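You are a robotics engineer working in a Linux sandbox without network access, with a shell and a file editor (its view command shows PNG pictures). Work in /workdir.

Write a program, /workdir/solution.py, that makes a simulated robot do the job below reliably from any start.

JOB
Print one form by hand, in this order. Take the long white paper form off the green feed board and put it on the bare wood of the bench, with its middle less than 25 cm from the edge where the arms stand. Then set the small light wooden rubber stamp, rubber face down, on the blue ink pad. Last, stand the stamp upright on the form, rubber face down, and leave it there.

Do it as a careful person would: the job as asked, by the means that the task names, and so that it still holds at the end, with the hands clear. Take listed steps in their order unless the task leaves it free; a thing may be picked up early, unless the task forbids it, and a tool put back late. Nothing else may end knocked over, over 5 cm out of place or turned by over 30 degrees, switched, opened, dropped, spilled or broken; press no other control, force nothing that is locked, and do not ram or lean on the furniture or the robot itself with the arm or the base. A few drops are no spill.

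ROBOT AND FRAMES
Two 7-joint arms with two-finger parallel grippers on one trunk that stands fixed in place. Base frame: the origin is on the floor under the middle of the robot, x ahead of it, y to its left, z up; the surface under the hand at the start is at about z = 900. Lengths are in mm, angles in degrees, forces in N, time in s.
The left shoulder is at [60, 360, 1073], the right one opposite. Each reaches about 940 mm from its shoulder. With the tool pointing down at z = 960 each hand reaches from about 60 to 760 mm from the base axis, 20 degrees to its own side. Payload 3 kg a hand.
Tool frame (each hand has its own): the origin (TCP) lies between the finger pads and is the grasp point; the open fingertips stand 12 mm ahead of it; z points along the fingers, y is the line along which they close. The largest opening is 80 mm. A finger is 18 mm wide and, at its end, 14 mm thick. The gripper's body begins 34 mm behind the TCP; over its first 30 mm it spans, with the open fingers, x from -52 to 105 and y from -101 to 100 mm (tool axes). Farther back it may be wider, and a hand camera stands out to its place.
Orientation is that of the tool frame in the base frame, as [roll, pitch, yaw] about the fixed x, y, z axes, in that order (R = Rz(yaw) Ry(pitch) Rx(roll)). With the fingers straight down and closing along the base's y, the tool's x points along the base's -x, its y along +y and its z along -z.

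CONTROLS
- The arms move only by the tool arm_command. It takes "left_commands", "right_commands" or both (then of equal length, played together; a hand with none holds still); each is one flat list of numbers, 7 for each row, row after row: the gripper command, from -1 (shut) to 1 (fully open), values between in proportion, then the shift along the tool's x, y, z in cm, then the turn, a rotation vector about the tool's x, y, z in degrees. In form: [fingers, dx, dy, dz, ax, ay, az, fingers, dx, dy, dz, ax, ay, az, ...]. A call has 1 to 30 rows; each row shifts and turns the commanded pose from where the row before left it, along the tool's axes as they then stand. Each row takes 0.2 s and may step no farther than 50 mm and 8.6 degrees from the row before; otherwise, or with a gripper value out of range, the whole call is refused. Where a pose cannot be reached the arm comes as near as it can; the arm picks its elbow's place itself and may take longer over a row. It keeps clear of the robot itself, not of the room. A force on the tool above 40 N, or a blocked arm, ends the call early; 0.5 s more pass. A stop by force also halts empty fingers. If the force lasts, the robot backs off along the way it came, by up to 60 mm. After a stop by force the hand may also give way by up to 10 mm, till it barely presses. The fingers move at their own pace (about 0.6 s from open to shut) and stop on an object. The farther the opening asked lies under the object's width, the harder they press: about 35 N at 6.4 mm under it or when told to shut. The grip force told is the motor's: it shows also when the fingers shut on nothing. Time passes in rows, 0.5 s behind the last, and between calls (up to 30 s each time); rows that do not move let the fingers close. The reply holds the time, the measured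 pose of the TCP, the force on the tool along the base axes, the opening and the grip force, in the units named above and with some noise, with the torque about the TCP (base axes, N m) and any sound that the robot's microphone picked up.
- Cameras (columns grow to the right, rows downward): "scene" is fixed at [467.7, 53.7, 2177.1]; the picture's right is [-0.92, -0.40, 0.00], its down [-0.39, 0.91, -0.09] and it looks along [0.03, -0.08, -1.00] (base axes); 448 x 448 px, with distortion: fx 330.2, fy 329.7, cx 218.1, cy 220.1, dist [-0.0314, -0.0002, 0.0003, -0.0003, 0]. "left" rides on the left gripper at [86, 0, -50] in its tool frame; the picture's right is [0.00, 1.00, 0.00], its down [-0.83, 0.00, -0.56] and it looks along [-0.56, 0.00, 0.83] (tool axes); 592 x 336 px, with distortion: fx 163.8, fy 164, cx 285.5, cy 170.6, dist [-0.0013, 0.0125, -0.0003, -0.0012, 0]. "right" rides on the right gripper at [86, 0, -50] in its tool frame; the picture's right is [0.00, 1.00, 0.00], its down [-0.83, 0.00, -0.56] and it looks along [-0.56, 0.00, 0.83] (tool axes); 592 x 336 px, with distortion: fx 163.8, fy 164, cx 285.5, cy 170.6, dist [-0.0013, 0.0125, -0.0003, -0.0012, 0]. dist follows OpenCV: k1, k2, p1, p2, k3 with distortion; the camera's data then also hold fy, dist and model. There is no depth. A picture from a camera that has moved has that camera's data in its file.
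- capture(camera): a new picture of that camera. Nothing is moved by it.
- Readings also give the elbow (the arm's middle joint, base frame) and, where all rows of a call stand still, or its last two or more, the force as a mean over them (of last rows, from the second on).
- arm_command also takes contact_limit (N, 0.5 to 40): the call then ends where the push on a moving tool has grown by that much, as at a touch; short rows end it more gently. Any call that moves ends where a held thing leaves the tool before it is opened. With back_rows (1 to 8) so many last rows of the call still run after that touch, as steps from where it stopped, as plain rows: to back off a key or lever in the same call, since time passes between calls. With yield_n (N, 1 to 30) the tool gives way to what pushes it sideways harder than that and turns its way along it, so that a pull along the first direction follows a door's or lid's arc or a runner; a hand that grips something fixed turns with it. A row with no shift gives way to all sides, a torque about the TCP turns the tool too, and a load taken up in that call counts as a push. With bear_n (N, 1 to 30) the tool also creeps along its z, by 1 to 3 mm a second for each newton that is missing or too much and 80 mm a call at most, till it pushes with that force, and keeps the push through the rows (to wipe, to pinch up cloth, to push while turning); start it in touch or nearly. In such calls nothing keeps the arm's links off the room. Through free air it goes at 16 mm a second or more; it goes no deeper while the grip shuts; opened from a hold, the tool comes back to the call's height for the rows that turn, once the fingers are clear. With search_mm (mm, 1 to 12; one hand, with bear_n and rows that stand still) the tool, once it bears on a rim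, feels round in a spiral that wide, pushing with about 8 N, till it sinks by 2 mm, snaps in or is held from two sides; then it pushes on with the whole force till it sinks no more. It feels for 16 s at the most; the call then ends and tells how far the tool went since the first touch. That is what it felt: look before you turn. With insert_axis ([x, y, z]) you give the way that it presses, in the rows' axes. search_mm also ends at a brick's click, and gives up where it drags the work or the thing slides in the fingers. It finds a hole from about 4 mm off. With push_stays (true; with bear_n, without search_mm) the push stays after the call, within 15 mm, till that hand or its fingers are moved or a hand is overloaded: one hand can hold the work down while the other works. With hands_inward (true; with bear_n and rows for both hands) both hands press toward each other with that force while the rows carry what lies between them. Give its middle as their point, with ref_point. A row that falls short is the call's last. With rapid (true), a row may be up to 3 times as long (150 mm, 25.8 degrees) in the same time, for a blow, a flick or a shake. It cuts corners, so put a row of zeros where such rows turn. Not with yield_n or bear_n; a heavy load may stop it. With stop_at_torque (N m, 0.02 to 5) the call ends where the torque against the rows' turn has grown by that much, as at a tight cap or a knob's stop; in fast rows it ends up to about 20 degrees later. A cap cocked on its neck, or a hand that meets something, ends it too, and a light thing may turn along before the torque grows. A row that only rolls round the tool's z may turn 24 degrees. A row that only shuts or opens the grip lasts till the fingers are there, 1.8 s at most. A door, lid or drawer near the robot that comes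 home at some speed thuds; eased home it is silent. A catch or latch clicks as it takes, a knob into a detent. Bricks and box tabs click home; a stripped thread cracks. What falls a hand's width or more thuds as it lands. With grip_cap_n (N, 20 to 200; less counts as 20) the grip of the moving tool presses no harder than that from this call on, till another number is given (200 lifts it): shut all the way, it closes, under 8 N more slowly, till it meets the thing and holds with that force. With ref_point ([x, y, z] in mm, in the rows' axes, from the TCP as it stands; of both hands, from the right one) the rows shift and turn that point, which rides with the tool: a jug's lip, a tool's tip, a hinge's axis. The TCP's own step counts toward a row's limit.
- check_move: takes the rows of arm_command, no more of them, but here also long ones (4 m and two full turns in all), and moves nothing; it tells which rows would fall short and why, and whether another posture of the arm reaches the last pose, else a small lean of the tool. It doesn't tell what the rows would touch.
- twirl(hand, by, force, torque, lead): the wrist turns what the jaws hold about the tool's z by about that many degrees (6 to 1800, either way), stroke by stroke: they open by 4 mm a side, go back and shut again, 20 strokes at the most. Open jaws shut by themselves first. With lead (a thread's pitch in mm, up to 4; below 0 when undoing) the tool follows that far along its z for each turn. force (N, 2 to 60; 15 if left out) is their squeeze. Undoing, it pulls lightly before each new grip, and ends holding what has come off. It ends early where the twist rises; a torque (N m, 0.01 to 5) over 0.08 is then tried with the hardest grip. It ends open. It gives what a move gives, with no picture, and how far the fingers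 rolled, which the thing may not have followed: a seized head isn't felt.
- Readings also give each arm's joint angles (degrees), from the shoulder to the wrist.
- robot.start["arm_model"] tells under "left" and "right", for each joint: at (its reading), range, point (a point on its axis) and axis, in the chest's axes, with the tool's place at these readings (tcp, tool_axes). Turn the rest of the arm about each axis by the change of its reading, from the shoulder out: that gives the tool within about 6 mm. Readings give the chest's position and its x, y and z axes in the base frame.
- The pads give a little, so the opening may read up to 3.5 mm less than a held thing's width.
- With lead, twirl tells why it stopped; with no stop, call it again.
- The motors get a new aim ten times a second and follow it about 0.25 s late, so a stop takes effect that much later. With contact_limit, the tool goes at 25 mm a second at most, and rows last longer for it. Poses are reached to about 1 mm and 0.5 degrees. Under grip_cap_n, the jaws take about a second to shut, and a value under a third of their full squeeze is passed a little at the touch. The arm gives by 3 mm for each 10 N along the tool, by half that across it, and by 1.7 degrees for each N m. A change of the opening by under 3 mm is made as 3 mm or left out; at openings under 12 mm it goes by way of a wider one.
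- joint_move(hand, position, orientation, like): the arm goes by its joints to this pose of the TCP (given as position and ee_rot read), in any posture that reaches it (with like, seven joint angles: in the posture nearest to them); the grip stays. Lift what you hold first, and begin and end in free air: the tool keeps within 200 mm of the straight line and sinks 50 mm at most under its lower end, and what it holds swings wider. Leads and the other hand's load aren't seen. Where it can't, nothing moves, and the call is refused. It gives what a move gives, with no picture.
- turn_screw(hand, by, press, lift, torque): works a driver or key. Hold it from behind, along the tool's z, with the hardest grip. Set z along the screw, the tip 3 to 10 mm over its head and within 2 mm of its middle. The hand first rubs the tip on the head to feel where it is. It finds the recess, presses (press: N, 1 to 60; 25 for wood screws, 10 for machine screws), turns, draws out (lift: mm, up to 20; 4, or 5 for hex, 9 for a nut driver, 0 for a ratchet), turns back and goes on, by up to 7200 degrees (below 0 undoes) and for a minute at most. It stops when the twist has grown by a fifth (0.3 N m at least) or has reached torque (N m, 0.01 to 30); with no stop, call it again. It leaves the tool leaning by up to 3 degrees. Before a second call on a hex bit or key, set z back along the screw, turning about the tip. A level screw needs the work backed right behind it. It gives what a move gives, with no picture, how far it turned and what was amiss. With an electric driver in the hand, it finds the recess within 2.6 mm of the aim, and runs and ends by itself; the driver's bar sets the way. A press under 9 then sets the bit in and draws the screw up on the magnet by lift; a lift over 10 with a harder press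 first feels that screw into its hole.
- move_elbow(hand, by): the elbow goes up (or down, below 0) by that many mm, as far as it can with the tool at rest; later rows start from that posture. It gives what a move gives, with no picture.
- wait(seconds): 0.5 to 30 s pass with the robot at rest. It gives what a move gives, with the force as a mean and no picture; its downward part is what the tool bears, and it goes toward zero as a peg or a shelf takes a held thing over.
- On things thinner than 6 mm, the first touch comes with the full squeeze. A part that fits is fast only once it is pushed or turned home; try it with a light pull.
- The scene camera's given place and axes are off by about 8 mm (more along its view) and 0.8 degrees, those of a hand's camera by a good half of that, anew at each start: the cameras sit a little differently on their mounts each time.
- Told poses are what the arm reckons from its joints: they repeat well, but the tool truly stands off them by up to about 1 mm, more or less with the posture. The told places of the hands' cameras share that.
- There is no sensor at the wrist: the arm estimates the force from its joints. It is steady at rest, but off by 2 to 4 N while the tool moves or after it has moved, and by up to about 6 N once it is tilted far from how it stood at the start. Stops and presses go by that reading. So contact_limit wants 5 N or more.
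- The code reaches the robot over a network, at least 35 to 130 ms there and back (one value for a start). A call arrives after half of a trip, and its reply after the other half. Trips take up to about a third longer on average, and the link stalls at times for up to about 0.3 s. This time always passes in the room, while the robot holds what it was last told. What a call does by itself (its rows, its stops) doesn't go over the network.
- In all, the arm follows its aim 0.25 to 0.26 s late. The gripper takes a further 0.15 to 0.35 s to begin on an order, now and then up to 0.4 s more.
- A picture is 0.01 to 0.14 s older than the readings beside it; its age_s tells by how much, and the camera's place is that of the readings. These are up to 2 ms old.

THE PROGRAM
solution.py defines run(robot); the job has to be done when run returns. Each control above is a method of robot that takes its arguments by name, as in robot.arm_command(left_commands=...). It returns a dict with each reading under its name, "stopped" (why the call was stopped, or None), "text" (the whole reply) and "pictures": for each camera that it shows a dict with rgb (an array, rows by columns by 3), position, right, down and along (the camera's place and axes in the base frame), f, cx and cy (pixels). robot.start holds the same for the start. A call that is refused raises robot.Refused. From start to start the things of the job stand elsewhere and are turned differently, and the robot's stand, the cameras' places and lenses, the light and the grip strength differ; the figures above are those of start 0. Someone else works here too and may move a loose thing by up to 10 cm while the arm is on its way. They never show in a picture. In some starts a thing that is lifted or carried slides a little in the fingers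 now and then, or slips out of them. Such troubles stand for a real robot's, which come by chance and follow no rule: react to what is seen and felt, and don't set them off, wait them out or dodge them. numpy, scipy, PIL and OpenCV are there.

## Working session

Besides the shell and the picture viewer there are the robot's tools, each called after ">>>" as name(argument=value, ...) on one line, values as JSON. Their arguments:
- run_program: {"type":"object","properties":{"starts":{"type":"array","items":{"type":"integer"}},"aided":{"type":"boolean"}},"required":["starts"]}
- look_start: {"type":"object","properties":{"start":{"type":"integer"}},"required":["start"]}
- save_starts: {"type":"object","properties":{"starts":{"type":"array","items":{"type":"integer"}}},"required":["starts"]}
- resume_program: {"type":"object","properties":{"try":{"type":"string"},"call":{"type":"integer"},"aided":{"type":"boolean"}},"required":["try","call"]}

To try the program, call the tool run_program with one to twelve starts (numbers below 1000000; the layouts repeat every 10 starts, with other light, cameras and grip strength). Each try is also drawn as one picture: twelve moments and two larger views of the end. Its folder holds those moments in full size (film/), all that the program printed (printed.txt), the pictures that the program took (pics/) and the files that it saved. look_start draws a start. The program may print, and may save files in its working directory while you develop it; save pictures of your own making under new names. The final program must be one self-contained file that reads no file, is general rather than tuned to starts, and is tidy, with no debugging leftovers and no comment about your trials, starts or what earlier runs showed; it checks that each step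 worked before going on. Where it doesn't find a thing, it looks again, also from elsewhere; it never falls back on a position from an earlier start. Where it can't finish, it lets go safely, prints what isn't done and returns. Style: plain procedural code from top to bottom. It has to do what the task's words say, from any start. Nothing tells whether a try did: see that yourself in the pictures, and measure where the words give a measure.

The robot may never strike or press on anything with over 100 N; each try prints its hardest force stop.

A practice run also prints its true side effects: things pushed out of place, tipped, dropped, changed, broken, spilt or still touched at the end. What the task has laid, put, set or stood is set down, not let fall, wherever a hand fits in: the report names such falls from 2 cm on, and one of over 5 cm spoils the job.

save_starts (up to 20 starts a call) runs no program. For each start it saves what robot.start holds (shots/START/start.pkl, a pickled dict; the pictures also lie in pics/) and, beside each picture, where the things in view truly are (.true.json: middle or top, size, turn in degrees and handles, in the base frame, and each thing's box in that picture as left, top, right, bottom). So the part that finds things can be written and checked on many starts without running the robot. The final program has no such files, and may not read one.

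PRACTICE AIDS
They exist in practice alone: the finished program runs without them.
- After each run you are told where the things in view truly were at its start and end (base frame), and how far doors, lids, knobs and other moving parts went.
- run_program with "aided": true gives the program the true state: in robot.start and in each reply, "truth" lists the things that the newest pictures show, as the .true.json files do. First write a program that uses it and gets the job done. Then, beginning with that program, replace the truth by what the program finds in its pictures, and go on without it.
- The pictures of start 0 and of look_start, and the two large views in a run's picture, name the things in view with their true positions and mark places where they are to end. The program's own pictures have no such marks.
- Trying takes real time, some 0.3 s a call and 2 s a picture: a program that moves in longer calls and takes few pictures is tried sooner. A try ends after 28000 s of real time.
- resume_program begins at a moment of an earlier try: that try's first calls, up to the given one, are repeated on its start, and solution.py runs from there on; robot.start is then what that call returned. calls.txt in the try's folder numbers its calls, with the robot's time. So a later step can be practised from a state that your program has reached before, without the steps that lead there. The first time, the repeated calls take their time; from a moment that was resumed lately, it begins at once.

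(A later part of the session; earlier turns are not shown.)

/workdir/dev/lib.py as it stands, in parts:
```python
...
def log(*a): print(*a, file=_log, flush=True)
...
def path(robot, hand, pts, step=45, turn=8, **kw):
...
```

View /workdir/dev/m.png

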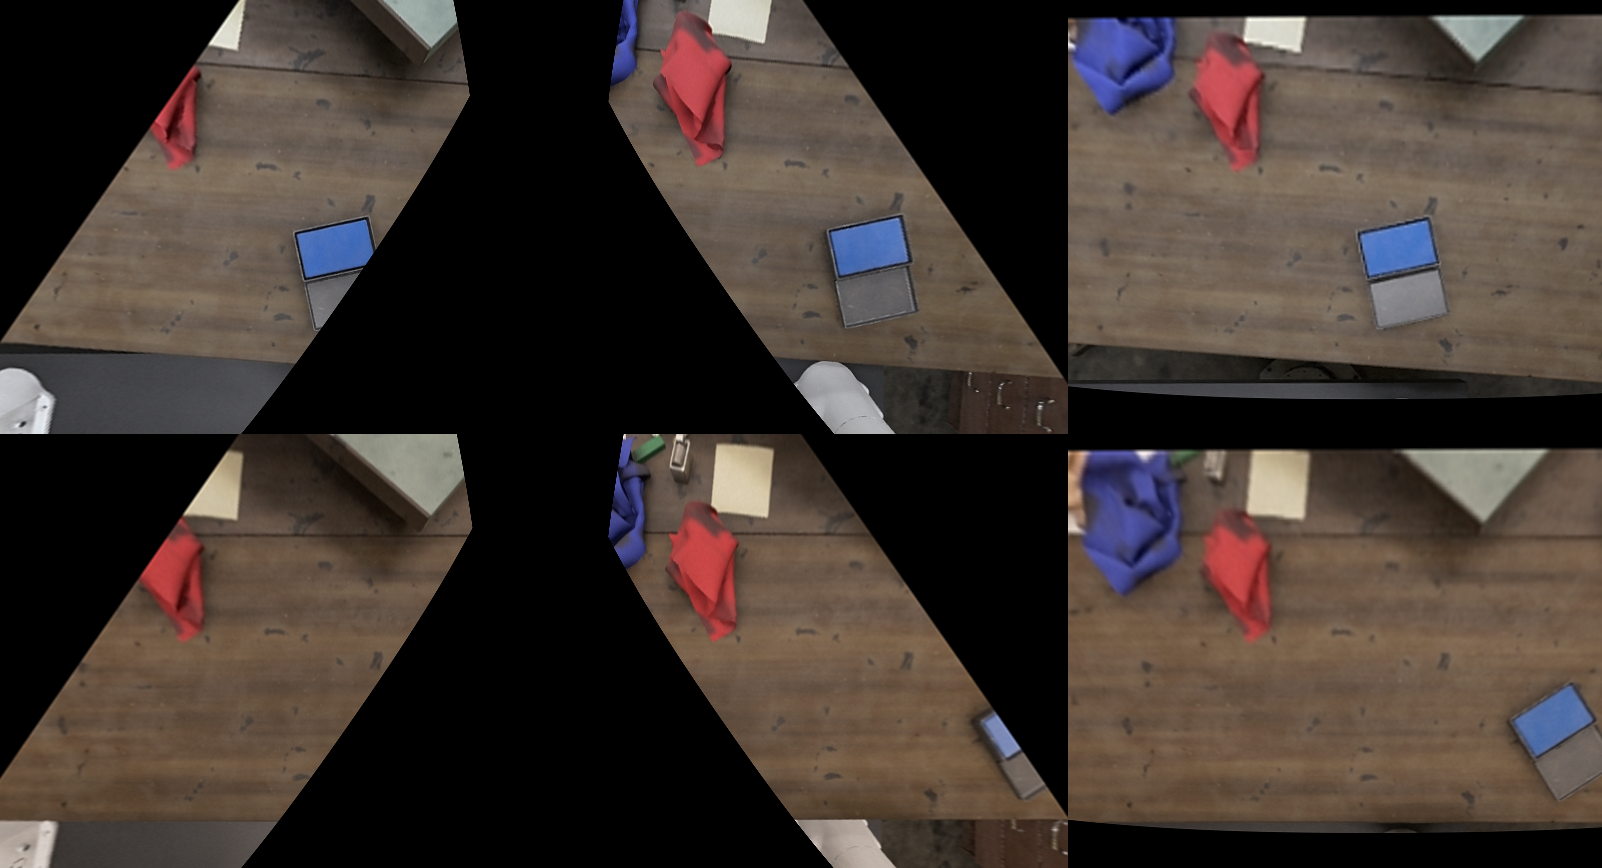

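```bash
cd /workdir; python - <<'E'
import pickle
for s in range(20):
    st=pickle.load(open(f'/workdir/shots/{s}/start.pkl','rb'))
    if s%4==0: print(s,[(c,p['f'],p['cx'],p['cy'],p['dist'][:2].tolist(),p['rgb'].shape[:2]) for c,p in st['pictures'].items()])
E
cat > dev/v1.py <<'E'
import cv2
import numpy as np
from scipy.optimize import least_squares, minimize
from scipy.spatial.transform import Rotation

BENCH = 900.0
UP = np.array([0.0, 0.0, 1.0])
CLEAR_ROWS = 0.61


def turn(axis, degrees):
    return Rotation.from_euler(axis, degrees, degrees=True).as_matrix()


def remount(view, error):
    """The view with its camera shifted (mm) and turned (degrees) on the hand."""
    R = view["tool"]
    twist = R @ Rotation.from_rotvec(error[3:], degrees=True).as_matrix() @ R.T
    return dict(view, eye=view["eye"] + R @ error[:3], axes=view["axes"] @ twist.T)


def project(view, points):
    """Pixels of base frame points; far outside the picture for those not in view."""
    d = (points - view["eye"]) @ view["axes"].T
    depth = np.maximum(d[..., 2], 1e-3)
    x, y = d[..., 0] / depth, d[..., 1] / depth
    r = np.minimum(x * x + y * y, 6.0)
    k1, k2, p1, p2, k3 = view["dist"]
    gain = 1 + r * (k1 + r * (k2 + r * k3))
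    lens = np.stack([x * gain + 2 * p1 * x * y + p2 * (r + 2 * x * x),
                     y * gain + 2 * p2 * x * y + p1 * (r + 2 * y * y)], -1)
    return np.where(r[..., None] < 6.0, lens * view["focal"] + view["middle"], -999.0)


def unproject(view, pixels, z):
    """Where the sight lines of the pixels meet the level z."""
    lens = (np.asarray(pixels, float).reshape(-1, 1, 2) - view["middle"]) / view["focal"]
    xy = cv2.undistortPointsIter(lens, np.eye(3), view["dist"], None, None, (cv2.TERM_CRITERIA_COUNT, 30, 0))[:, 0]
    rays = np.c_[xy, np.ones(len(xy))] @ view["axes"]
    return view["eye"] + rays * ((z - view["eye"][2]) / np.minimum(rays[:, 2:], -1e-3))


def grid(x0, x1, y0, y1, z, step):
    x, y = np.meshgrid(np.arange(x0, x1, step), np.arange(y0, y1, step), indexing="ij")
    return np.stack([x, y, np.full(x.shape, float(z))], -1)


def sample(view, image, points):
    """The image's values at base frame points, and which of the points it shows."""
    uv = project(view, points).astype(np.float32)
    flat = uv.reshape(len(uv), -1, 2)
    values = cv2.remap(image, flat, None, cv2.INTER_LINEAR)
    seen = cv2.remap(view["free"], flat, None, cv2.INTER_NEAREST) > 0
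    return values.reshape(uv.shape[:-1] + image.shape[2:]), seen.reshape(uv.shape[:-1])


def wood_colour(view):
    points = grid(280, 460, -600, 500, BENCH, 8)
    colours, seen = sample(view, view["rgb"], points)
    return np.median(colours[seen], axis=0)


def calibrate(views):
    """The camera's mounting error, from how the bench's texture shifts between the views."""
    step, half, search = 1.5, 16, 14
    x, y = np.mean([v["tcp"][:2] for v in views], axis=0)
    points = grid(x - 260, x + 300, y - 350, y + 350, BENCH, step)
    error, count = np.zeros(6), 0
    for _ in range(2):
        placed = [remount(v, error) for v in views]
        maps = []
        for view in placed:
            rgb, seen = sample(view, view["rgb"], points)
            grey = np.log(rgb.mean(2) + 10)
            detail = cv2.GaussianBlur(grey, (0, 0), 1.5) - cv2.GaussianBlur(grey, (0, 0), 8)
            off = np.abs(np.log(cv2.blur(rgb, (3, 3)) + 10) - np.log(wood_colour(view) + 10)).max(2)
            usable = (seen & (off < 0.6)).astype(np.uint8)
            maps.append((detail, cv2.erode(usable, np.ones((2 * half + 7,) * 2, np.uint8), borderValue=0)))
        pairs = []
        for i in range(len(views)):
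            for j in range(i):
                both = maps[i][1] & maps[j][1]
                rim = half + search
                both[:rim] = both[-rim:] = both[:, :rim] = both[:, -rim:] = 0
                marks = cv2.goodFeaturesToTrack(maps[i][0], 60, 0.01, 16, mask=both, blockSize=11)
                found = []
                for col, row in ([] if marks is None else marks[:, 0].astype(int)):
                    patch = maps[i][0][row - half:row + half + 1, col - half:col + half + 1]
                    around = maps[j][0][row - rim:row + rim + 1, col - rim:col + rim + 1]
                    match = cv2.matchTemplate(around, patch, cv2.TM_CCOEFF_NORMED)
                    _, best, _, (c, r) = cv2.minMaxLoc(match)
                    if best > 0.75 and 0 < min(r, c) and max(r, c) < 2 * search:
                        peak = [(a - b) / (2 * (a + b - 2 * best) - 1e-9) for a, b in
                                (match[[r - 1, r + 1], c], match[r, [c - 1, c + 1]])]
                        shift = step * np.array([r - search + peak[0], c - search + peak[1], 0])
                        found.append([points[row, col], points[row, col] + shift])
                if found:
                    found = np.array(found)
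                    pairs.append((i, j, project(placed[i], found[:, 0]), project(placed[j], found[:, 1])))
        if not pairs:
            break

        def gaps(e):
            moved = [remount(v, e) for v in views]
            return np.concatenate([(unproject(moved[i], a, BENCH) - unproject(moved[j], b, BENCH))[:, :2]
                                   for i, j, a, b in pairs])

        for scale in (4.0, 1.0):
            error = least_squares(lambda e: np.r_[gaps(e).ravel(), e / [5, 5, 5, 0.6, 0.6, 0.6]], error,
                                  loss="cauchy", f_scale=scale, diff_step=None, x_scale=[1, 1, 1, .2, .2, .2]).x
        count = int((np.linalg.norm(gaps(error), axis=1) < 2).sum())
        print('   ',error.round(2),count,len(gaps(error)),np.median(np.linalg.norm(gaps(error), axis=1)).round(2))
    return error, count


def make_view(reply, hand):
    picture = reply["pictures"][hand]
    rgb = picture["rgb"].astype(np.float32)
    free = np.ones(rgb.shape[:2], np.uint8)
    view = {"rgb": rgb, "free": free, "eye": np.array(picture["position"], float),
            "axes": np.array([picture["right"], picture["down"], picture["along"]], float),
            "focal": np.array([picture["f"], picture.get("fy", picture["f"])]),
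            "middle": np.array([picture["cx"], picture["cy"]]),
            "dist": np.array(picture.get("dist", np.zeros(5)), float)}
    if hand != "scene":
        free[int(CLEAR_ROWS * len(free)):] = 0
        view["tcp"] = np.array(reply[hand + "_position"], float)
        view["tool"] = turn("xyz", reply[hand + "_ee_rot"])
    return view
E
cat > dev/t1.py <<'E'
import sys,glob,pickle,time; sys.path.insert(0,'/workdir/dev')
from v1 import *
def load(f):
    r=pickle.load(open(f,'rb')); h=list(r['pictures'])[0]
    return make_view(r,h),{t['name']:t for t in r['truth']},h
for s in (0,1,2,8,9):
    for hand in ('left','right'):
        t=time.time()
        vs=[load(f)[0] for f in sorted(glob.glob(f'/workdir/runs/005_start{s}/cap_*_{hand}_survey.pkl'))]
        e,n=calibrate(vs); print(s,hand,round(time.time()-t,1))
        if hand=='right':
            for f in sorted(glob.glob(f'/workdir/runs/005_start{s}/cap_*_right_*b.pkl'))[2:3]+sorted(glob.glob(f'/workdir/runs/005_start{s}/cap_05*')):
                v,T,_=load(f)
                if 'stamp pad' not in T: continue
                p=np.array(T['stamp pad']['top'])
                for vv in (v,remount(v,e)):
                    g=grid(p[0]-80,p[0]+80,p[1]-80,p[1]+80,914,1); c,seen=sample(vv,vv['rgb'],g)
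                    m=seen&(c[...,2]>1.5*c[...,0])&(c[...,2]>90)
                    print('      pad',f[-16:],(g[m].mean(0)-p).round(1),m.sum())
E
python dev/t1.py
```

```text
0 [('scene', 330.2, 218.1, 220.1, [-0.0314, -0.0002], (448, 448)), ('right', 163.8, 285.5, 170.6, [-0.0013, 0.0125], (336, 592)), ('left', 163.8, 285.5, 170.6, [-0.0013, 0.0125], (336, 592))]
4 [('scene', 352.9, 218.1, 220.1, [-0.0314, -0.0002], (448, 448)), ('right', 163.8, 285.5, 170.6, [-0.0013, 0.0125], (336, 592)), ('left', 163.8, 285.5, 170.6, [-0.0013, 0.0125], (336, 592))]
8 [('scene', 332.7, 218.1, 220.1, [-0.0314, -0.0002], (448, 448)), ('right', 163.8, 285.5, 170.6, [-0.0013, 0.0125], (336, 592)), ('left', 163.8, 285.5, 170.6, [-0.0013, 0.0125], (336, 592))]
12 [('scene', 361.4, 218.1, 220.1, [-0.0314, -0.0002], (448, 448)), ('right', 163.8, 285.5, 170.6, [-0.0013, 0.0125], (336, 592)), ('left', 163.8, 285.5, 170.6, [-0.0013, 0.0125], (336, 592))]
16 [('scene', 474.1, 218.1, 220.1, [-0.0314, -0.0002], (448, 448)), ('right', 163.8, 285.5, 170.6, [-0.0013, 0.0125], (336, 592)), ('left', 163.8, 285.5, 170.6, [-0.0013, 0.0125], (336, 592))]Traceback (most recent call last):
  File "/workdir/dev/t1.py", line 9, in <module>
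    vs=[load(f)[0] for f in sorted(glob.glob(f'/workdir/runs/005_start{s}/cap_*_{hand}_survey.pkl'))]
        ~~~~^^^
  File "/workdir/dev/t1.py", line 5, in load
    return make_view(r,h),{t['name']:t for t in r['truth']},h
           ~~~~~~~~~^^^^^
  File "/workdir/dev/v1.py", line 127, in make_view
    view["tcp"] = np.array(reply[hand + "_position"], float)
                           ~~~~~^^^^^^^^^^^^^^^^^^^^
KeyError: 'left_position'
```

```bash
cd /workdir; python - <<'E'
import pickle
r=pickle.load(open('/workdir/runs/005_start0/cap_01_left_survey.pkl','rb'))
print(list(r), r['text']); print({k:v for k,v in r['pictures']['left'].items() if k!='rgb'})
E
head -12 runs/005_start0/calls.txt | cut -c1-200
```

```text
['stopped', 'text', 'taken', 'truth', 'pictures'] taken
{'position': array([ 350.6,  321. , 1169.4]), 'right': array([ 0.8229,  0.5682, -0.0054]), 'down': array([ 0.4736, -0.6805,  0.5591]), 'along': array([ 0.314 , -0.4627, -0.8291]), 'f': 163.8, 'cx': 285.5, 'cy': 170.6, 'fy': 164.0, 'dist': array([-0.0013,  0.0125, -0.0003, -0.0012,  0.    ]), 'model': 'radial', 'age_s': 0.032}
1 2.0 s arm_command
2 2.0 s capture
3 5.4 s arm_command
4 5.4 s capture
5 7.4 s arm_command
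6 7.4 s capture
7 9.4 s arm_command
8 9.5 s capture
9 12.9 s arm_command
10 12.9 s capture
11 14.9 s arm_command
12 14.9 s capture
```

```bash
cd /workdir; python - <<'E'
s=open('dev/v1.py').read()
s=s.replace('''    R = view["tool"]
    twist = R @ Rotation.from_rotvec(error[3:], degrees=True).as_matrix() @ R.T
    return dict(view, eye=view["eye"] + R @ error[:3], axes=view["axes"] @ twist.T)''','''    twist = Rotation.from_rotvec(error[3:], degrees=True).as_matrix()
    return dict(view, eye=view["eye"] + error[:3] @ view["axes"], axes=twist @ view["axes"])''')
s=s.replace('''        view["tcp"] = np.array(reply[hand + "_position"], float)
        view["tool"] = turn("xyz", reply[hand + "_ee_rot"])
''','')
s=s.replace('v["tcp"][:2]','v["eye"][:2]').replace('x - 260, x + 300','x - 200, x + 360')
open('dev/v1.py','w').write(s)
E
python dev/t1.py
```

```text
    [-1.75  2.91 -4.4   0.21 -0.34  0.65] 155 160 0.51
    [-1.7   2.83 -4.2   0.21 -0.33  0.65] 151 157 0.5
0 left 0.6
    [-0.27 -3.83 -1.92  0.28  0.18  0.18] 164 172 0.52
    [-0.27 -3.77 -1.94  0.27  0.19  0.16] 166 170 0.47
0 right 0.6
      pad _right_heldb.pkl [nan nan nan] 0
      pad _right_heldb.pkl [nan nan nan] 0
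      pad right_survey.pkl [3.2 3.4 0. ] 6451
      pad right_survey.pkl [1.5 0.5 0. ] 6494
    [ 2.34  1.13 -7.78 -0.02 -0.75  0.16] 161 171 0.44
    [ 2.37  1.19 -7.51 -0.04 -0.76  0.2 ] 164 174 0.44
1 left 0.6
    [ 0.36 -1.17  8.39  0.63  0.37  0.22] 153 163 0.56
    [ 0.36 -1.64  8.7   0.7   0.32  0.33] 157 167 0.58
1 right 0.8
      pad _right_heldb.pkl [nan nan nan] 0
      pad _right_heldb.pkl [nan nan nan] 0
      pad right_survey.pkl [-7.3  1.8  0. ] 6701
      pad right_survey.pkl [-0.3 -0.8  0. ] 6535
    [-2.02 -4.17  7.67 -0.17 -0.14  0.37] 143 161 0.84
    [-2.18 -4.24  7.46 -0.15 -0.16  0.35] 146 161 0.79
2 left 0.6
    [-0.06  0.7  -0.05  0.47 -0.89  0.27] 150 167 0.84
    [ 0.17  0.86 -0.64  0.46 -0.84  0.24] 151 168 0.77
2 right 0.5
      pad _right_heldb.pkl [nan nan nan] 0
      pad _right_heldb.pkl [nan nan nan] 0
      pad right_survey.pkl [-5.7 -5.5  0. ] 6217
      pad right_survey.pkl [ 0.3 -0.   0. ] 6199
    [-2.19  2.77  6.24  0.14 -0.36  0.82] 140 147 0.53
    [-2.15  2.82  6.15  0.13 -0.36  0.83] 143 152 0.49
8 left 0.4
    [-0.32  0.4  -0.45  0.45 -0.34  0.98] 146 159 0.6
    [-0.3   0.44 -0.58  0.45 -0.33  0.96] 152 164 0.56
8 right 0.4
      pad _right_heldb.pkl [nan nan nan] 0
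      pad _right_heldb.pkl [nan nan nan] 0
      pad right_survey.pkl [-6.1  3.6  0. ] 6096
      pad right_survey.pkl [1.9 1.2 0. ] 6182
    [ 0.5  -2.09  7.8  -0.27 -0.    0.51] 156 168 0.83
    [ 0.57 -2.15  7.8  -0.26  0.01  0.49] 155 165 0.81
9 left 0.4
    [ 1.49 -2.11  4.96  0.11  0.22  0.16] 130 140 0.66
    [ 1.45 -2.08  5.08  0.1   0.22  0.15] 130 139 0.64
9 right 0.4
      pad _right_heldb.pkl [nan nan nan] 0
      pad _right_heldb.pkl [nan nan nan] 0
      pad right_survey.pkl [1.  1.5 0. ] 6789
      pad right_survey.pkl [1.5 0.6 0. ] 6633/workdir/dev/t1.py:19: RuntimeWarning: Mean of empty slice.
  print('      pad',f[-16:],(g[m].mean(0)-p).round(1),m.sum())
numpy/_core/_methods.py:136: RuntimeWarning: invalid value encountered in divide
  ret = um.true_divide(
```

```bash
cd /workdir; cat > dev/t2.py <<'E'
import sys,glob,pickle,json; sys.path.insert(0,'/workdir/dev')
from v1 import *
ims=[]
for s in range(20):
    st=pickle.load(open(f'/workdir/shots/{s}/start.pkl','rb'))
    v=make_view(st,'left')
    T={t['name']:t for t in json.load(open(f'/workdir/shots/{s}/pics/000_left.true.json'))['things']}
    b=T['front bench strip']
    c,seen=sample(v,v['rgb'],grid(b['top'][0]+50,b['top'][0]+230,-300,400,900,5)); w=np.median(c[seen],0)
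    st_=T.get('rubber stamp')
    if not st_: continue
    u=project(v,np.array(st_['centre'],float)).astype(int)
    pad=np.pad(v['rgb'],((80,80),(80,80),(0,0)))
    crop=pad[u[1]+80-25:u[1]+80+55,u[0]+80-60:u[0]+80+30]
    top=v['rgb'][tuple(project(v,np.array([*st_['centre'][:2],968.])).round().astype(int)[::-1])]
    print(s,w,top,(top/w).round(2), np.median(v['rgb'][320:,200:400].reshape(-1,3),0))
    ims.append(cv2.resize(np.hstack([crop,np.clip(crop/w*[120,95,73],0,255)]).astype('u1')[:,:,::-1],None,fx=2,fy=2,interpolation=cv2.INTER_CUBIC))
while len(ims)%4: ims.append(ims[0]*0)
cv2.imwrite('/workdir/dev/m.png',np.vstack([np.hstack(ims[i:i+4]) for i in range(0,len(ims),4)]))
E
python dev/t2.py
```

```text
0 [110.5625   92.0625   77.35986] [215. 185. 135.] [1.94 2.01 1.75] [155. 149. 143.]
1 [105.98779  102.81787   94.029785] [203. 198. 154.] [1.92 1.93 1.64] [134. 148. 151.]
2 [135.02051 109.71875  82.75   ] [239. 213. 152.] [1.77 1.94 1.84] [110. 106.  82.]
3 [97.15625  78.40625  60.308594] [197. 164. 111.] [2.03 2.09 1.84] [102.  91.  76.]
4 [110.65625  88.55859  72.     ] [247. 207. 149.] [2.23 2.34 2.07] [91. 88. 72.]
5 [142.07129  113.44824   87.771484] [255. 224. 165.] [1.79 1.97 1.88] [164. 144. 124.]
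6 [110.793945  89.055176  69.91699 ] [207. 181. 131.] [1.87 2.03 1.87] [115. 102.  87.]
7 [141.61963 111.63965  88.78125] [254. 215. 151.] [1.79 1.93 1.7 ] [178. 160. 143.]
8 [122.91797 100.75586  83.11328] [233. 207. 156.] [1.9  2.05 1.88] [106. 102.  85.]
9 [109.163086  88.13281   68.73633 ] [219. 185. 130.] [2.01 2.1  1.89] [94. 90. 72.]
10 [87.      70.88281 57.5166 ] [175. 140.  99.] [2.01 1.98 1.72] [83. 82. 67.]
11 [98.28613 81.12305 68.98584] [187. 146. 100.] [1.9  1.8  1.45] [137. 130. 125.]
12 [91.06738  71.703125 53.726562] [208. 158. 101.] [2.28 2.2  1.88] [123. 109.  89.]
13 [101.02344   76.793945  58.0625  ] [185. 138.  87.] [1.83 1.8  1.5 ] [79. 73. 56.]
14 [140.27832 119.14453  94.875  ] [254. 244. 190.] [1.81 2.05 2.  ] [211. 208. 191.]
15 [136.1875  105.52344  81.53613] [242. 207. 145.] [1.78 1.96 1.78] [150. 128. 106.]
16 [128.99414  101.535645  78.80957 ] [255. 226. 158.] [1.98 2.23 2.  ] [150.  132.5 111. ]
17 [95.88965  80.09961  63.873047] [195. 162. 111.] [2.03 2.02 1.74] [65. 65. 51.]
18 [115.771484  87.43701   63.910156] [242. 188. 121.] [2.09 2.15 1.89] [94. 86. 64.]
19 [119.36914  98.83984  79.39844] [231. 210. 164.] [1.94 2.12 2.07] [96. 95. 78.]
```

View /workdir/dev/m.png

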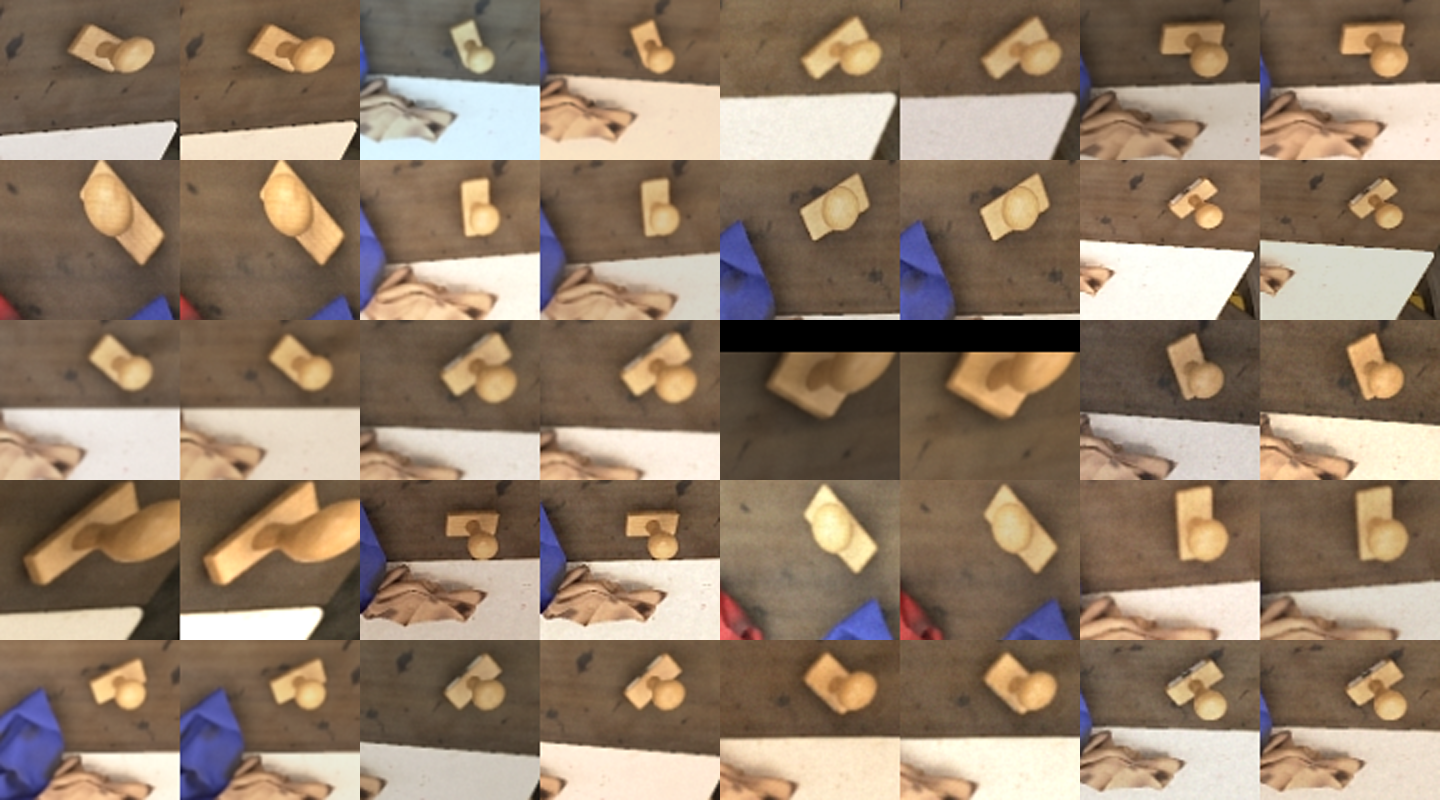

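```bash
cd /workdir; cat > dev/t3.py <<'E'
import sys,glob,pickle,json; sys.path.insert(0,'/workdir/dev')
from v1 import *
for f in sorted(glob.glob('/workdir/runs/005_start2/cap_*right*')):
    r=pickle.load(open(f,'rb')); v=make_view(r,'right')
    c,seen=sample(v,v['rgb'],grid(280,460,-600,500,900,8))
    print(f[-22:],seen.sum(),np.median(c[seen],0).round() if seen.any() else 0,np.percentile(v['rgb'].reshape(-1,3),99,axis=0),v['rgb'].mean().round())
E
python dev/t3.py | head -14; ls runs/005_start1/pics/*.png | wc -l; python - <<'E'
import pickle,glob,cv2,numpy as np
fs=[glob.glob(f'/workdir/runs/005_start{s}/cap_{n:02d}*')[0] for s,n in ((1,6),(2,7),(8,8),(8,9),(8,12),(2,17),(1,25),(8,24),(2,30))]
ims=[]
for f in fs:
    im=list(pickle.load(open(f,'rb'))['pictures'].values())[0]['rgb'][:,:,::-1].copy(); cv2.putText(im,f[-28:],(3,14),0,.5,(0,255,255)); ims.append(cv2.resize(im,None,fx=.88,fy=.88))
cv2.imwrite('/workdir/dev/m.png',np.vstack([np.hstack(ims[i:i+3]) for i in (0,3,6)]))
E
```

```text
ap_03_right_survey.pkl 1292 [135. 109.  83.] [255. 255. 255.] 119.0
ap_04_right_survey.pkl 1164 [119.  97.  73.] [237. 232. 228.] 104.0
ap_05_right_survey.pkl 2963 [127. 103.  78.] [244. 233. 223.] 103.0
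/cap_06_right_form.pkl 12 [137. 109.  78.] [255. 255. 254.] 136.0
/cap_07_right_pre0.pkl 0 0 [255. 254. 247.] 154.0
/cap_08_right_pre1.pkl 0 0 [255. 255. 254.] 158.0
/cap_09_right_hang.pkl 616 [137. 110.  83.] [255. 255. 245.] 137.0
/cap_11_right_down.pkl 454 [230. 223. 216.] [250. 245. 240.] 117.0
/cap_12_right_laid.pkl 2613 [138. 112.  84.] [255. 255. 255.] 121.0
2/cap_13_right_map.pkl 2714 [130. 108.  82.] [236. 230. 226.] 108.0
2/cap_20_right_map.pkl 2714 [141. 117.  89.] [254. 247. 243.] 117.0
cap_21_right_pickb.pkl 1267 [240. 235. 229.] [252. 246. 242.] 131.0
cap_22_right_pickb.pkl 715 [179. 165. 152.] [246. 241. 237.] 114.0
cap_23_right_heldb.pkl 890 [220. 213. 207.] [237. 232. 228.] 116.0
34
```

View /workdir/dev/m.png

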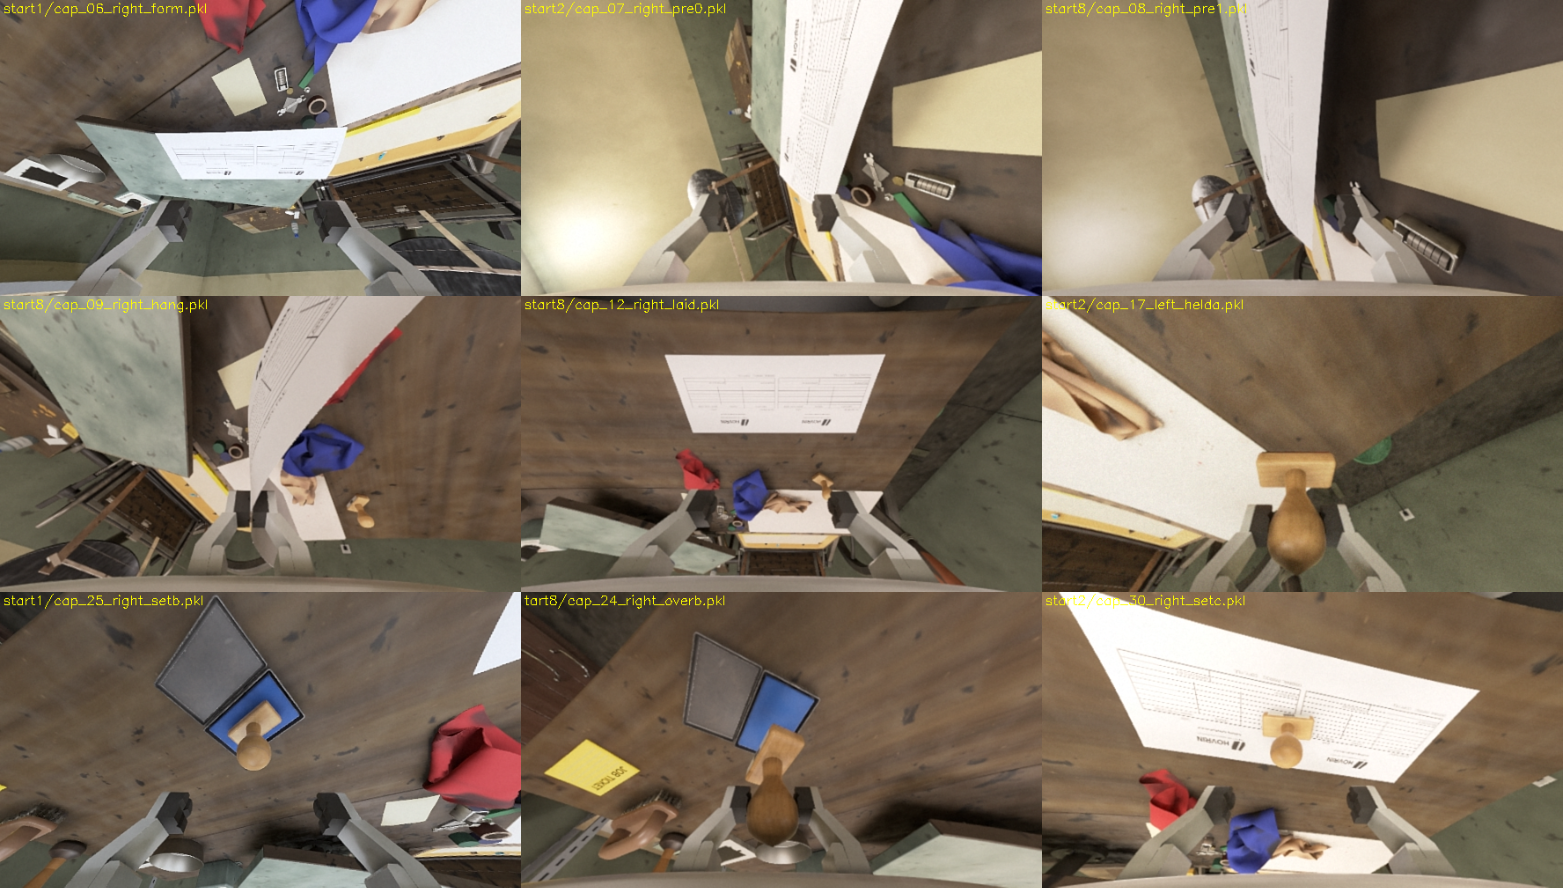

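```bash
cd /workdir; cat > dev/v2.py <<'E'
from v1 import *

WOOD = np.array([120.0, 96.0, 74.0])
WHITE = np.array([235.0, 232.0, 228.0])
FORM = np.array([400.0, 160.0])
PAD = np.array([96.0, 58.0])
PAD_TOP = BENCH + 14
BOARD_TOP = BENCH + 86
KNOB = 61.0


def ramp(values, low, high):
    return np.clip((values - low) / (high - low), 0, 1)


def heading_of(vector):
    return float(np.degrees(np.arctan2(vector[1], vector[0])))


def learn_colours(views):
    """What wood and white look like to this camera."""
    wood = np.median([wood_colour(v) for v in views], axis=0)
    pixels = np.concatenate([v["rgb"].reshape(-1, 3) for v in views])
    light = pixels.sum(1)
    return wood, np.median(pixels[light >= np.percentile(light, 99)], axis=0)


def woodiness(rgb):
    r, g, b = np.moveaxis(np.log(rgb + 8) - np.log(WOOD + 8), -1, 0)
    return (np.abs(r - g) < 0.11) & (np.abs(r - b) < 0.27) & (g > -0.6) & (g < 0.36)


def balance(view, wood, white):
    """The view in standard colours, with the exposure set by the wood in it."""
    rgb = (WHITE * (view["rgb"] / white) ** (np.log(WOOD / WHITE) / np.log(wood / white))).astype(np.float32)
    colours, seen = sample(view, cv2.blur(rgb, (3, 3)), grid(200, 680, -700, 600, BENCH, 8))
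    bare = seen & woodiness(colours)
    if bare.sum() > 150:
        rgb *= np.clip(WOOD[1] / np.median(colours[bare][:, 1]), 0.75, 1.3)
    return dict(view, rgb=rgb)


def hull(view, points, image, value, origin=(0, 0), zoom=1):
    pixels = ((project(view, points) - origin + 0.5) * zoom - 0.5) * 16
    cv2.fillConvexPoly(image, cv2.convexHull(pixels.round().astype(np.int32)), value, cv2.LINE_8, 4)


def hide_hand(view, tcp, axes, opening):
    free = np.ones(view["rgb"].shape[:2], np.uint8)
    free[int(0.86 * len(free)):] = 0
    for side in (1, -1):
        finger = np.array([[x, side * (opening / 2 + y), z] for z, ys in ((15, (-2, 18)), (-34, (-2, 36)))
                           for y in ys for x in (-13, 13)])
        hull(view, tcp + finger @ axes.T, free, 0)
    return dict(view, free=free)


def channels(view):
    return np.moveaxis(cv2.GaussianBlur(view["rgb"], (0, 0), 0.7) + 1, -1, 0)


def light_wood(view):
    r, g, b = channels(view)
    return ramp(r - b, 54, 74) * ramp(g / r, 0.5, 0.58) * ramp(g / r, 0.95, 0.91) * ramp(b / r, 0.8, 0.72)


def ink_blue(view):
    r, g, b = channels(view)
    return ramp(b - r, 15, 75) * ramp((g - r) / np.maximum(b - r, 10), 0.12, 0.24)


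def paper_white(view):
    r, g, b = channels(view)
    return ramp(np.minimum(r, b), 120, 210) * ramp(np.abs(r - b) / (r + b), 0.12, 0.05) * ramp((2 * g - r - b) / g, 0.11, 0.04)


def board_green(view):
    r, g, b = channels(view)
    return ramp((2 * g - r - b) / g, 0.04, 0.09) * ramp(g, 100, 130) * ramp((g - r) / g, -0.01, 0.02) * ramp(b / g, 0.75, 0.85)


def search_rectangle(view, level, size, z, area, rim_level=None):
    """Middle, yaw and score (1 at best) of the rectangle that the level image fills best."""
    step, band = max(size) / 60, min(size) / 6
    points = grid(*area, z, step)
    values, seen = sample(view, level, points)
    signed = ((2 * values - 1) * seen).astype(np.float32)
    rim_values = None if rim_level is None else sample(view, rim_level, points)[0] * seen
    span = int(np.hypot(*size + 2 * band) / 2 / step) + 1
    offsets = grid(-span, span + 1, -span, span + 1, 0, 1) * step
    best = (None, 0.0, -1.0)
    for yaw in range(0, 180, 4):
        out = (np.abs(offsets @ turn("z", yaw))[..., :2] - size / 2).max(-1)
        inside, rim = (out < 0).astype(np.float32), ((out > 0) & (out < band)).astype(np.float32)
        kernel = (inside / inside.sum() - rim / rim.sum()) / 2
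        score = cv2.filter2D(signed, -1, kernel, borderType=cv2.BORDER_CONSTANT)
        if rim_values is not None:
            score *= 0.5 + 0.5 * ramp(cv2.filter2D(rim_values, -1, rim / rim.sum(), borderType=cv2.BORDER_CONSTANT), 0, 0.15)
        at = np.unravel_index(score.argmax(), score.shape)
        if score[at] > best[2]:
            best = (points[at], float(yaw), float(score[at]))
    return best


def find_edges(view, level, points, normals, reach):
    """Where the level drops along each normal, within reach of its point; and where it clearly does."""
    steps = np.linspace(-reach - 3, reach + 3, 61)
    values, seen = sample(view, level, points[:, None] + normals[:, None] * steps[:, None])
    width = max(2, int(round(3 / (steps[1] - steps[0]))))
    drop = (values[:, :-2 * width] - values[:, 2 * width:]) * (seen[:, :-2 * width] & seen[:, 2 * width:])
    drop = cv2.GaussianBlur(drop, (2 * width + 1, 1), 0)
    return points + normals * steps[width + drop.argmax(1), None], drop.max(1) > 0.2


def fit_rectangle(view, level, middle, yaw, size):
    """The rectangle refined on its edges, with its size as seen and the share of each side that was found."""
    sides = np.repeat([[1, 0, 0], [-1, 0, 0], [0, 1, 0], [0, -1, 0]], 20, axis=0).astype(float)
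    along = np.tile(np.linspace(-0.9, 0.9, 20), 4)[:, None] * np.cross(UP, sides)
    fit = np.r_[middle[:2], yaw, size]
    for reach in (min(size) / 6, min(size) / 12):
        axes = turn("z", fit[2])
        points = [*fit[:2], middle[2]] + ((sides + along) * [*fit[3:] / 2, 0]) @ axes.T
        edges, clear = find_edges(view, level, points, sides @ axes.T, reach)

        def gaps(f):
            local = (edges - [*f[:2], middle[2]]) @ turn("z", f[2])
            return (local * sides).sum(1) - np.abs(sides[:, :2]) @ f[3:] / 2

        fit = least_squares(lambda f: np.r_[gaps(f)[clear], (f[3:] - size) * 0.3], fit, loss="cauchy", f_scale=reach / 5).x
    found = (clear & (np.abs(gaps(fit)) < min(size) / 25)).reshape(4, -1).mean(1)
    return {"middle": np.array([*fit[:2], middle[2]]), "yaw": fit[2], "size": fit[3:], "found": found}


def ring(z, radius):
    angles = np.linspace(0, 2 * np.pi, 16, endpoint=False)
    return np.c_[radius * np.cos(angles), radius * np.sin(angles), np.full(16, z)]


BLOCK = np.array([[x, y, z] for z in (20.0, 4.0) for x in (-31, 31) for y in (-16, 16)])
NECK = np.vstack([ring(20, 8.5), ring(37, 7.7)])
BULB = np.vstack([ring(z, r) for z, r in ((36, 7.7), (55, 14.2), (61, 15.2), (67, 14.4), (73, 9.5), (78, 1))])
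RESTS = [(np.eye(3), 0.0), (turn("x", 91), 16.0), (turn("y", 111), 30.5)]


def stamp_patch(view, level, foot, axes):
    """The part of the level image around the stamp, enlarged: (origin, zoom, level, free)."""
    pixels = project(view, foot + np.vstack([BLOCK, BULB]) @ axes.T)
    extent = np.ptp(pixels, axis=0).max()
    limit = np.array(level.shape[::-1])
    low = np.clip(pixels.min(0) - 0.5 * extent, 0, limit - 4).astype(int)
    high = np.clip(pixels.max(0) + 0.5 * extent, low + 4, limit).astype(int)
    zoom = int(np.clip(100 / max(extent, 1), 1, 4))
    crop = np.s_[low[1]:high[1], low[0]:high[0]]
    free = cv2.resize(view["free"][crop], None, fx=zoom, fy=zoom, interpolation=cv2.INTER_NEAREST)
    return low, zoom, cv2.resize(level[crop], None, fx=zoom, fy=zoom), free


def draw_stamp(view, patch, foot, axes):
    """2 where the stamp must show light wood, 1 where it may (the block's sides bear a label)."""
    origin, zoom, _, free = patch
    image = np.zeros_like(free)
    facing = (view["eye"] - foot) @ axes[:, 2] > 20
    for part, value in ((BLOCK, 1), (BLOCK[:4], 2 if facing else 1), (NECK, 2), (BULB, 2)):
        hull(view, foot + part @ axes.T, image, value, origin, zoom)
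    return image * free


def stamp_score(view, patch, foot, axes):
    image, level = draw_stamp(view, patch, foot, axes), patch[2]
    return float((2 * level[image == 2] - 1).sum() + np.maximum(2 * level[image == 1] - 1, -0.2).sum())


def fit_stamp(view, level, foot, axes, freedom):
    """The stamp's pose refined on its outline. freedom: rows of (shift, turn about the knob) to try."""
    patch = stamp_patch(view, level, foot, axes)
    knob = foot + KNOB * axes[:, 2]

    def moved(amounts):
        change = amounts @ freedom
        turned = Rotation.from_rotvec(change[3:], degrees=True).as_matrix() @ axes
        return knob + change[:3] - KNOB * turned[:, 2], turned

    amounts = np.zeros(len(freedom))
    for spread in (1.0, 0.4):
        amounts = minimize(lambda a: -stamp_score(view, patch, *moved(a)), amounts, method="Nelder-Mead",
                           options={"initial_simplex": amounts + spread * np.eye(len(amounts) + 1, len(amounts), -1),
                                    "xatol": 0.04, "fatol": 1e9}).x
    foot, axes = moved(amounts)
    image = draw_stamp(view, patch, foot, axes)
    near = cv2.distanceTransform((image == 0).astype(np.uint8), cv2.DIST_L2, 3) < 0.3 * np.sqrt((image > 0).sum())
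    shown = patch[2] * patch[3]
    match = shown[image > 0].sum() / max((image == 2).sum() + shown[near & (image < 2)].sum(), 1)
    whole = (draw_stamp(view, (*patch[:3], np.ones_like(image)), foot, axes) > 0).sum()
    return {"foot": foot, "axes": axes, "match": float(match), "visible": (image > 0).sum() / max(whole, 1)}


ON_A_TOP = np.diag([5.0, 5, 5, 10, 10, 10])[[0, 1, 5]]
ANY_WAY = np.diag([4.0, 4, 4, 6, 6, 8])


def find_stamp(view, support=lambda p: BENCH, area=(130, 760, -750, 650)):
    level = light_wood(view)
    count, _, stats, middles = cv2.connectedComponentsWithStats(((level > 0.5) & (view["free"] > 0)).astype(np.uint8))
    best = None
    for i in range(1, count):
        spot = unproject(view, middles[i], BENCH + 35)[0]
        offset = (spot - view["eye"]) @ view["axes"].T
        size = stats[i, cv2.CC_STAT_AREA] * offset[2] ** 3 / np.linalg.norm(offset) / view["focal"].prod()
        if not (600 < size < 6000 and area[0] < spot[0] < area[1] and area[2] < spot[1] < area[3]):
            continue
        z = support(spot)
        for rest, height in RESTS:
            guesses = []
            for yaw in range(0, 360 if height else 180, 20):
                axes = turn("z", yaw) @ rest
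                centre = 36 * axes[:, 2] + height * UP
                guesses.append((unproject(view, middles[i], z + centre[2])[0] - 36 * axes[:, 2], axes))
            patch = stamp_patch(view, level, *guesses[0])
            guesses.sort(key=lambda g: -stamp_score(view, patch, *g))
            for guess in guesses[:2]:
                fit = fit_stamp(view, level, *guess, ON_A_TOP)
                fit["rank"] = fit["match"] - (0.04 if height else 0)
                if fit["visible"] > 0.7 and (best is None or fit["rank"] > best["rank"]):
                    best = fit
            if best and best["match"] > 0.85:
                break
    return best
E
cat > dev/ld.py <<'E'
import sys,glob,pickle,time; sys.path.insert(0,'/workdir/dev')
import io,contextlib
from v2 import *
MOUNT=np.array([[0,1,0],[-.8273,0,-.5617],[-.5617,0,.8273]])
def raw(f):
    r=pickle.load(open(f,'rb')); h=list(r['pictures'])[0]
    return make_view(r,h),{t['name']:t for t in r['truth']},h
CAL={}
def load(f,opening=80):
    d=f.rsplit('/',1)[0]; v,T,h=raw(f)
    if (d,h) not in CAL:
        vs=[raw(g)[0] for g in sorted(glob.glob(f'{d}/cap_*_{h}_survey.pkl'))]
        with contextlib.redirect_stdout(io.StringIO()): CAL[d,h]=calibrate(vs)[0],learn_colours(vs)
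    e,c=CAL[d,h]
    R=v['axes'].T@MOUNT; tcp=v['eye']-R@[86.5,0,-50.3]
    v=balance(hide_hand(remount(v,e),tcp,R,opening),*c); v['tcp']=tcp; v['tool']=R
    return v,T
E
cat > dev/t4.py <<'E'
from ld import *
ims=[]
for s,n,w in ((1,2,80),(1,5,80),(2,6,80),(2,17,30),(1,25,80),(0,30,80)):
    v,T=load(glob.glob(f'/workdir/runs/005_start{s}/cap_{n:02d}*')[0],w)
    a=np.clip(v['rgb'],0,255)*(0.6+0.4*v['free'][...,None])
    b=light_wood(v)[...,None]*[255,140,0]+ink_blue(v)[...,None]*[0,80,255]+paper_white(v)[...,None]*[255,255,255]+board_green(v)[...,None]*[0,200,0]+woodiness(cv2.blur(v['rgb'],(3,3)))[...,None]*[70,40,40]
    ims.append(cv2.resize(np.vstack([a,np.clip(b,0,255)]).astype('u1')[:,:,::-1],None,fx=.88,fy=.88))
cv2.imwrite('/workdir/dev/m.png',np.vstack([np.hstack(ims[i:i+3]) for i in (0,3)]))
E
cd dev; python t4.py
```

```text
(no output)
```

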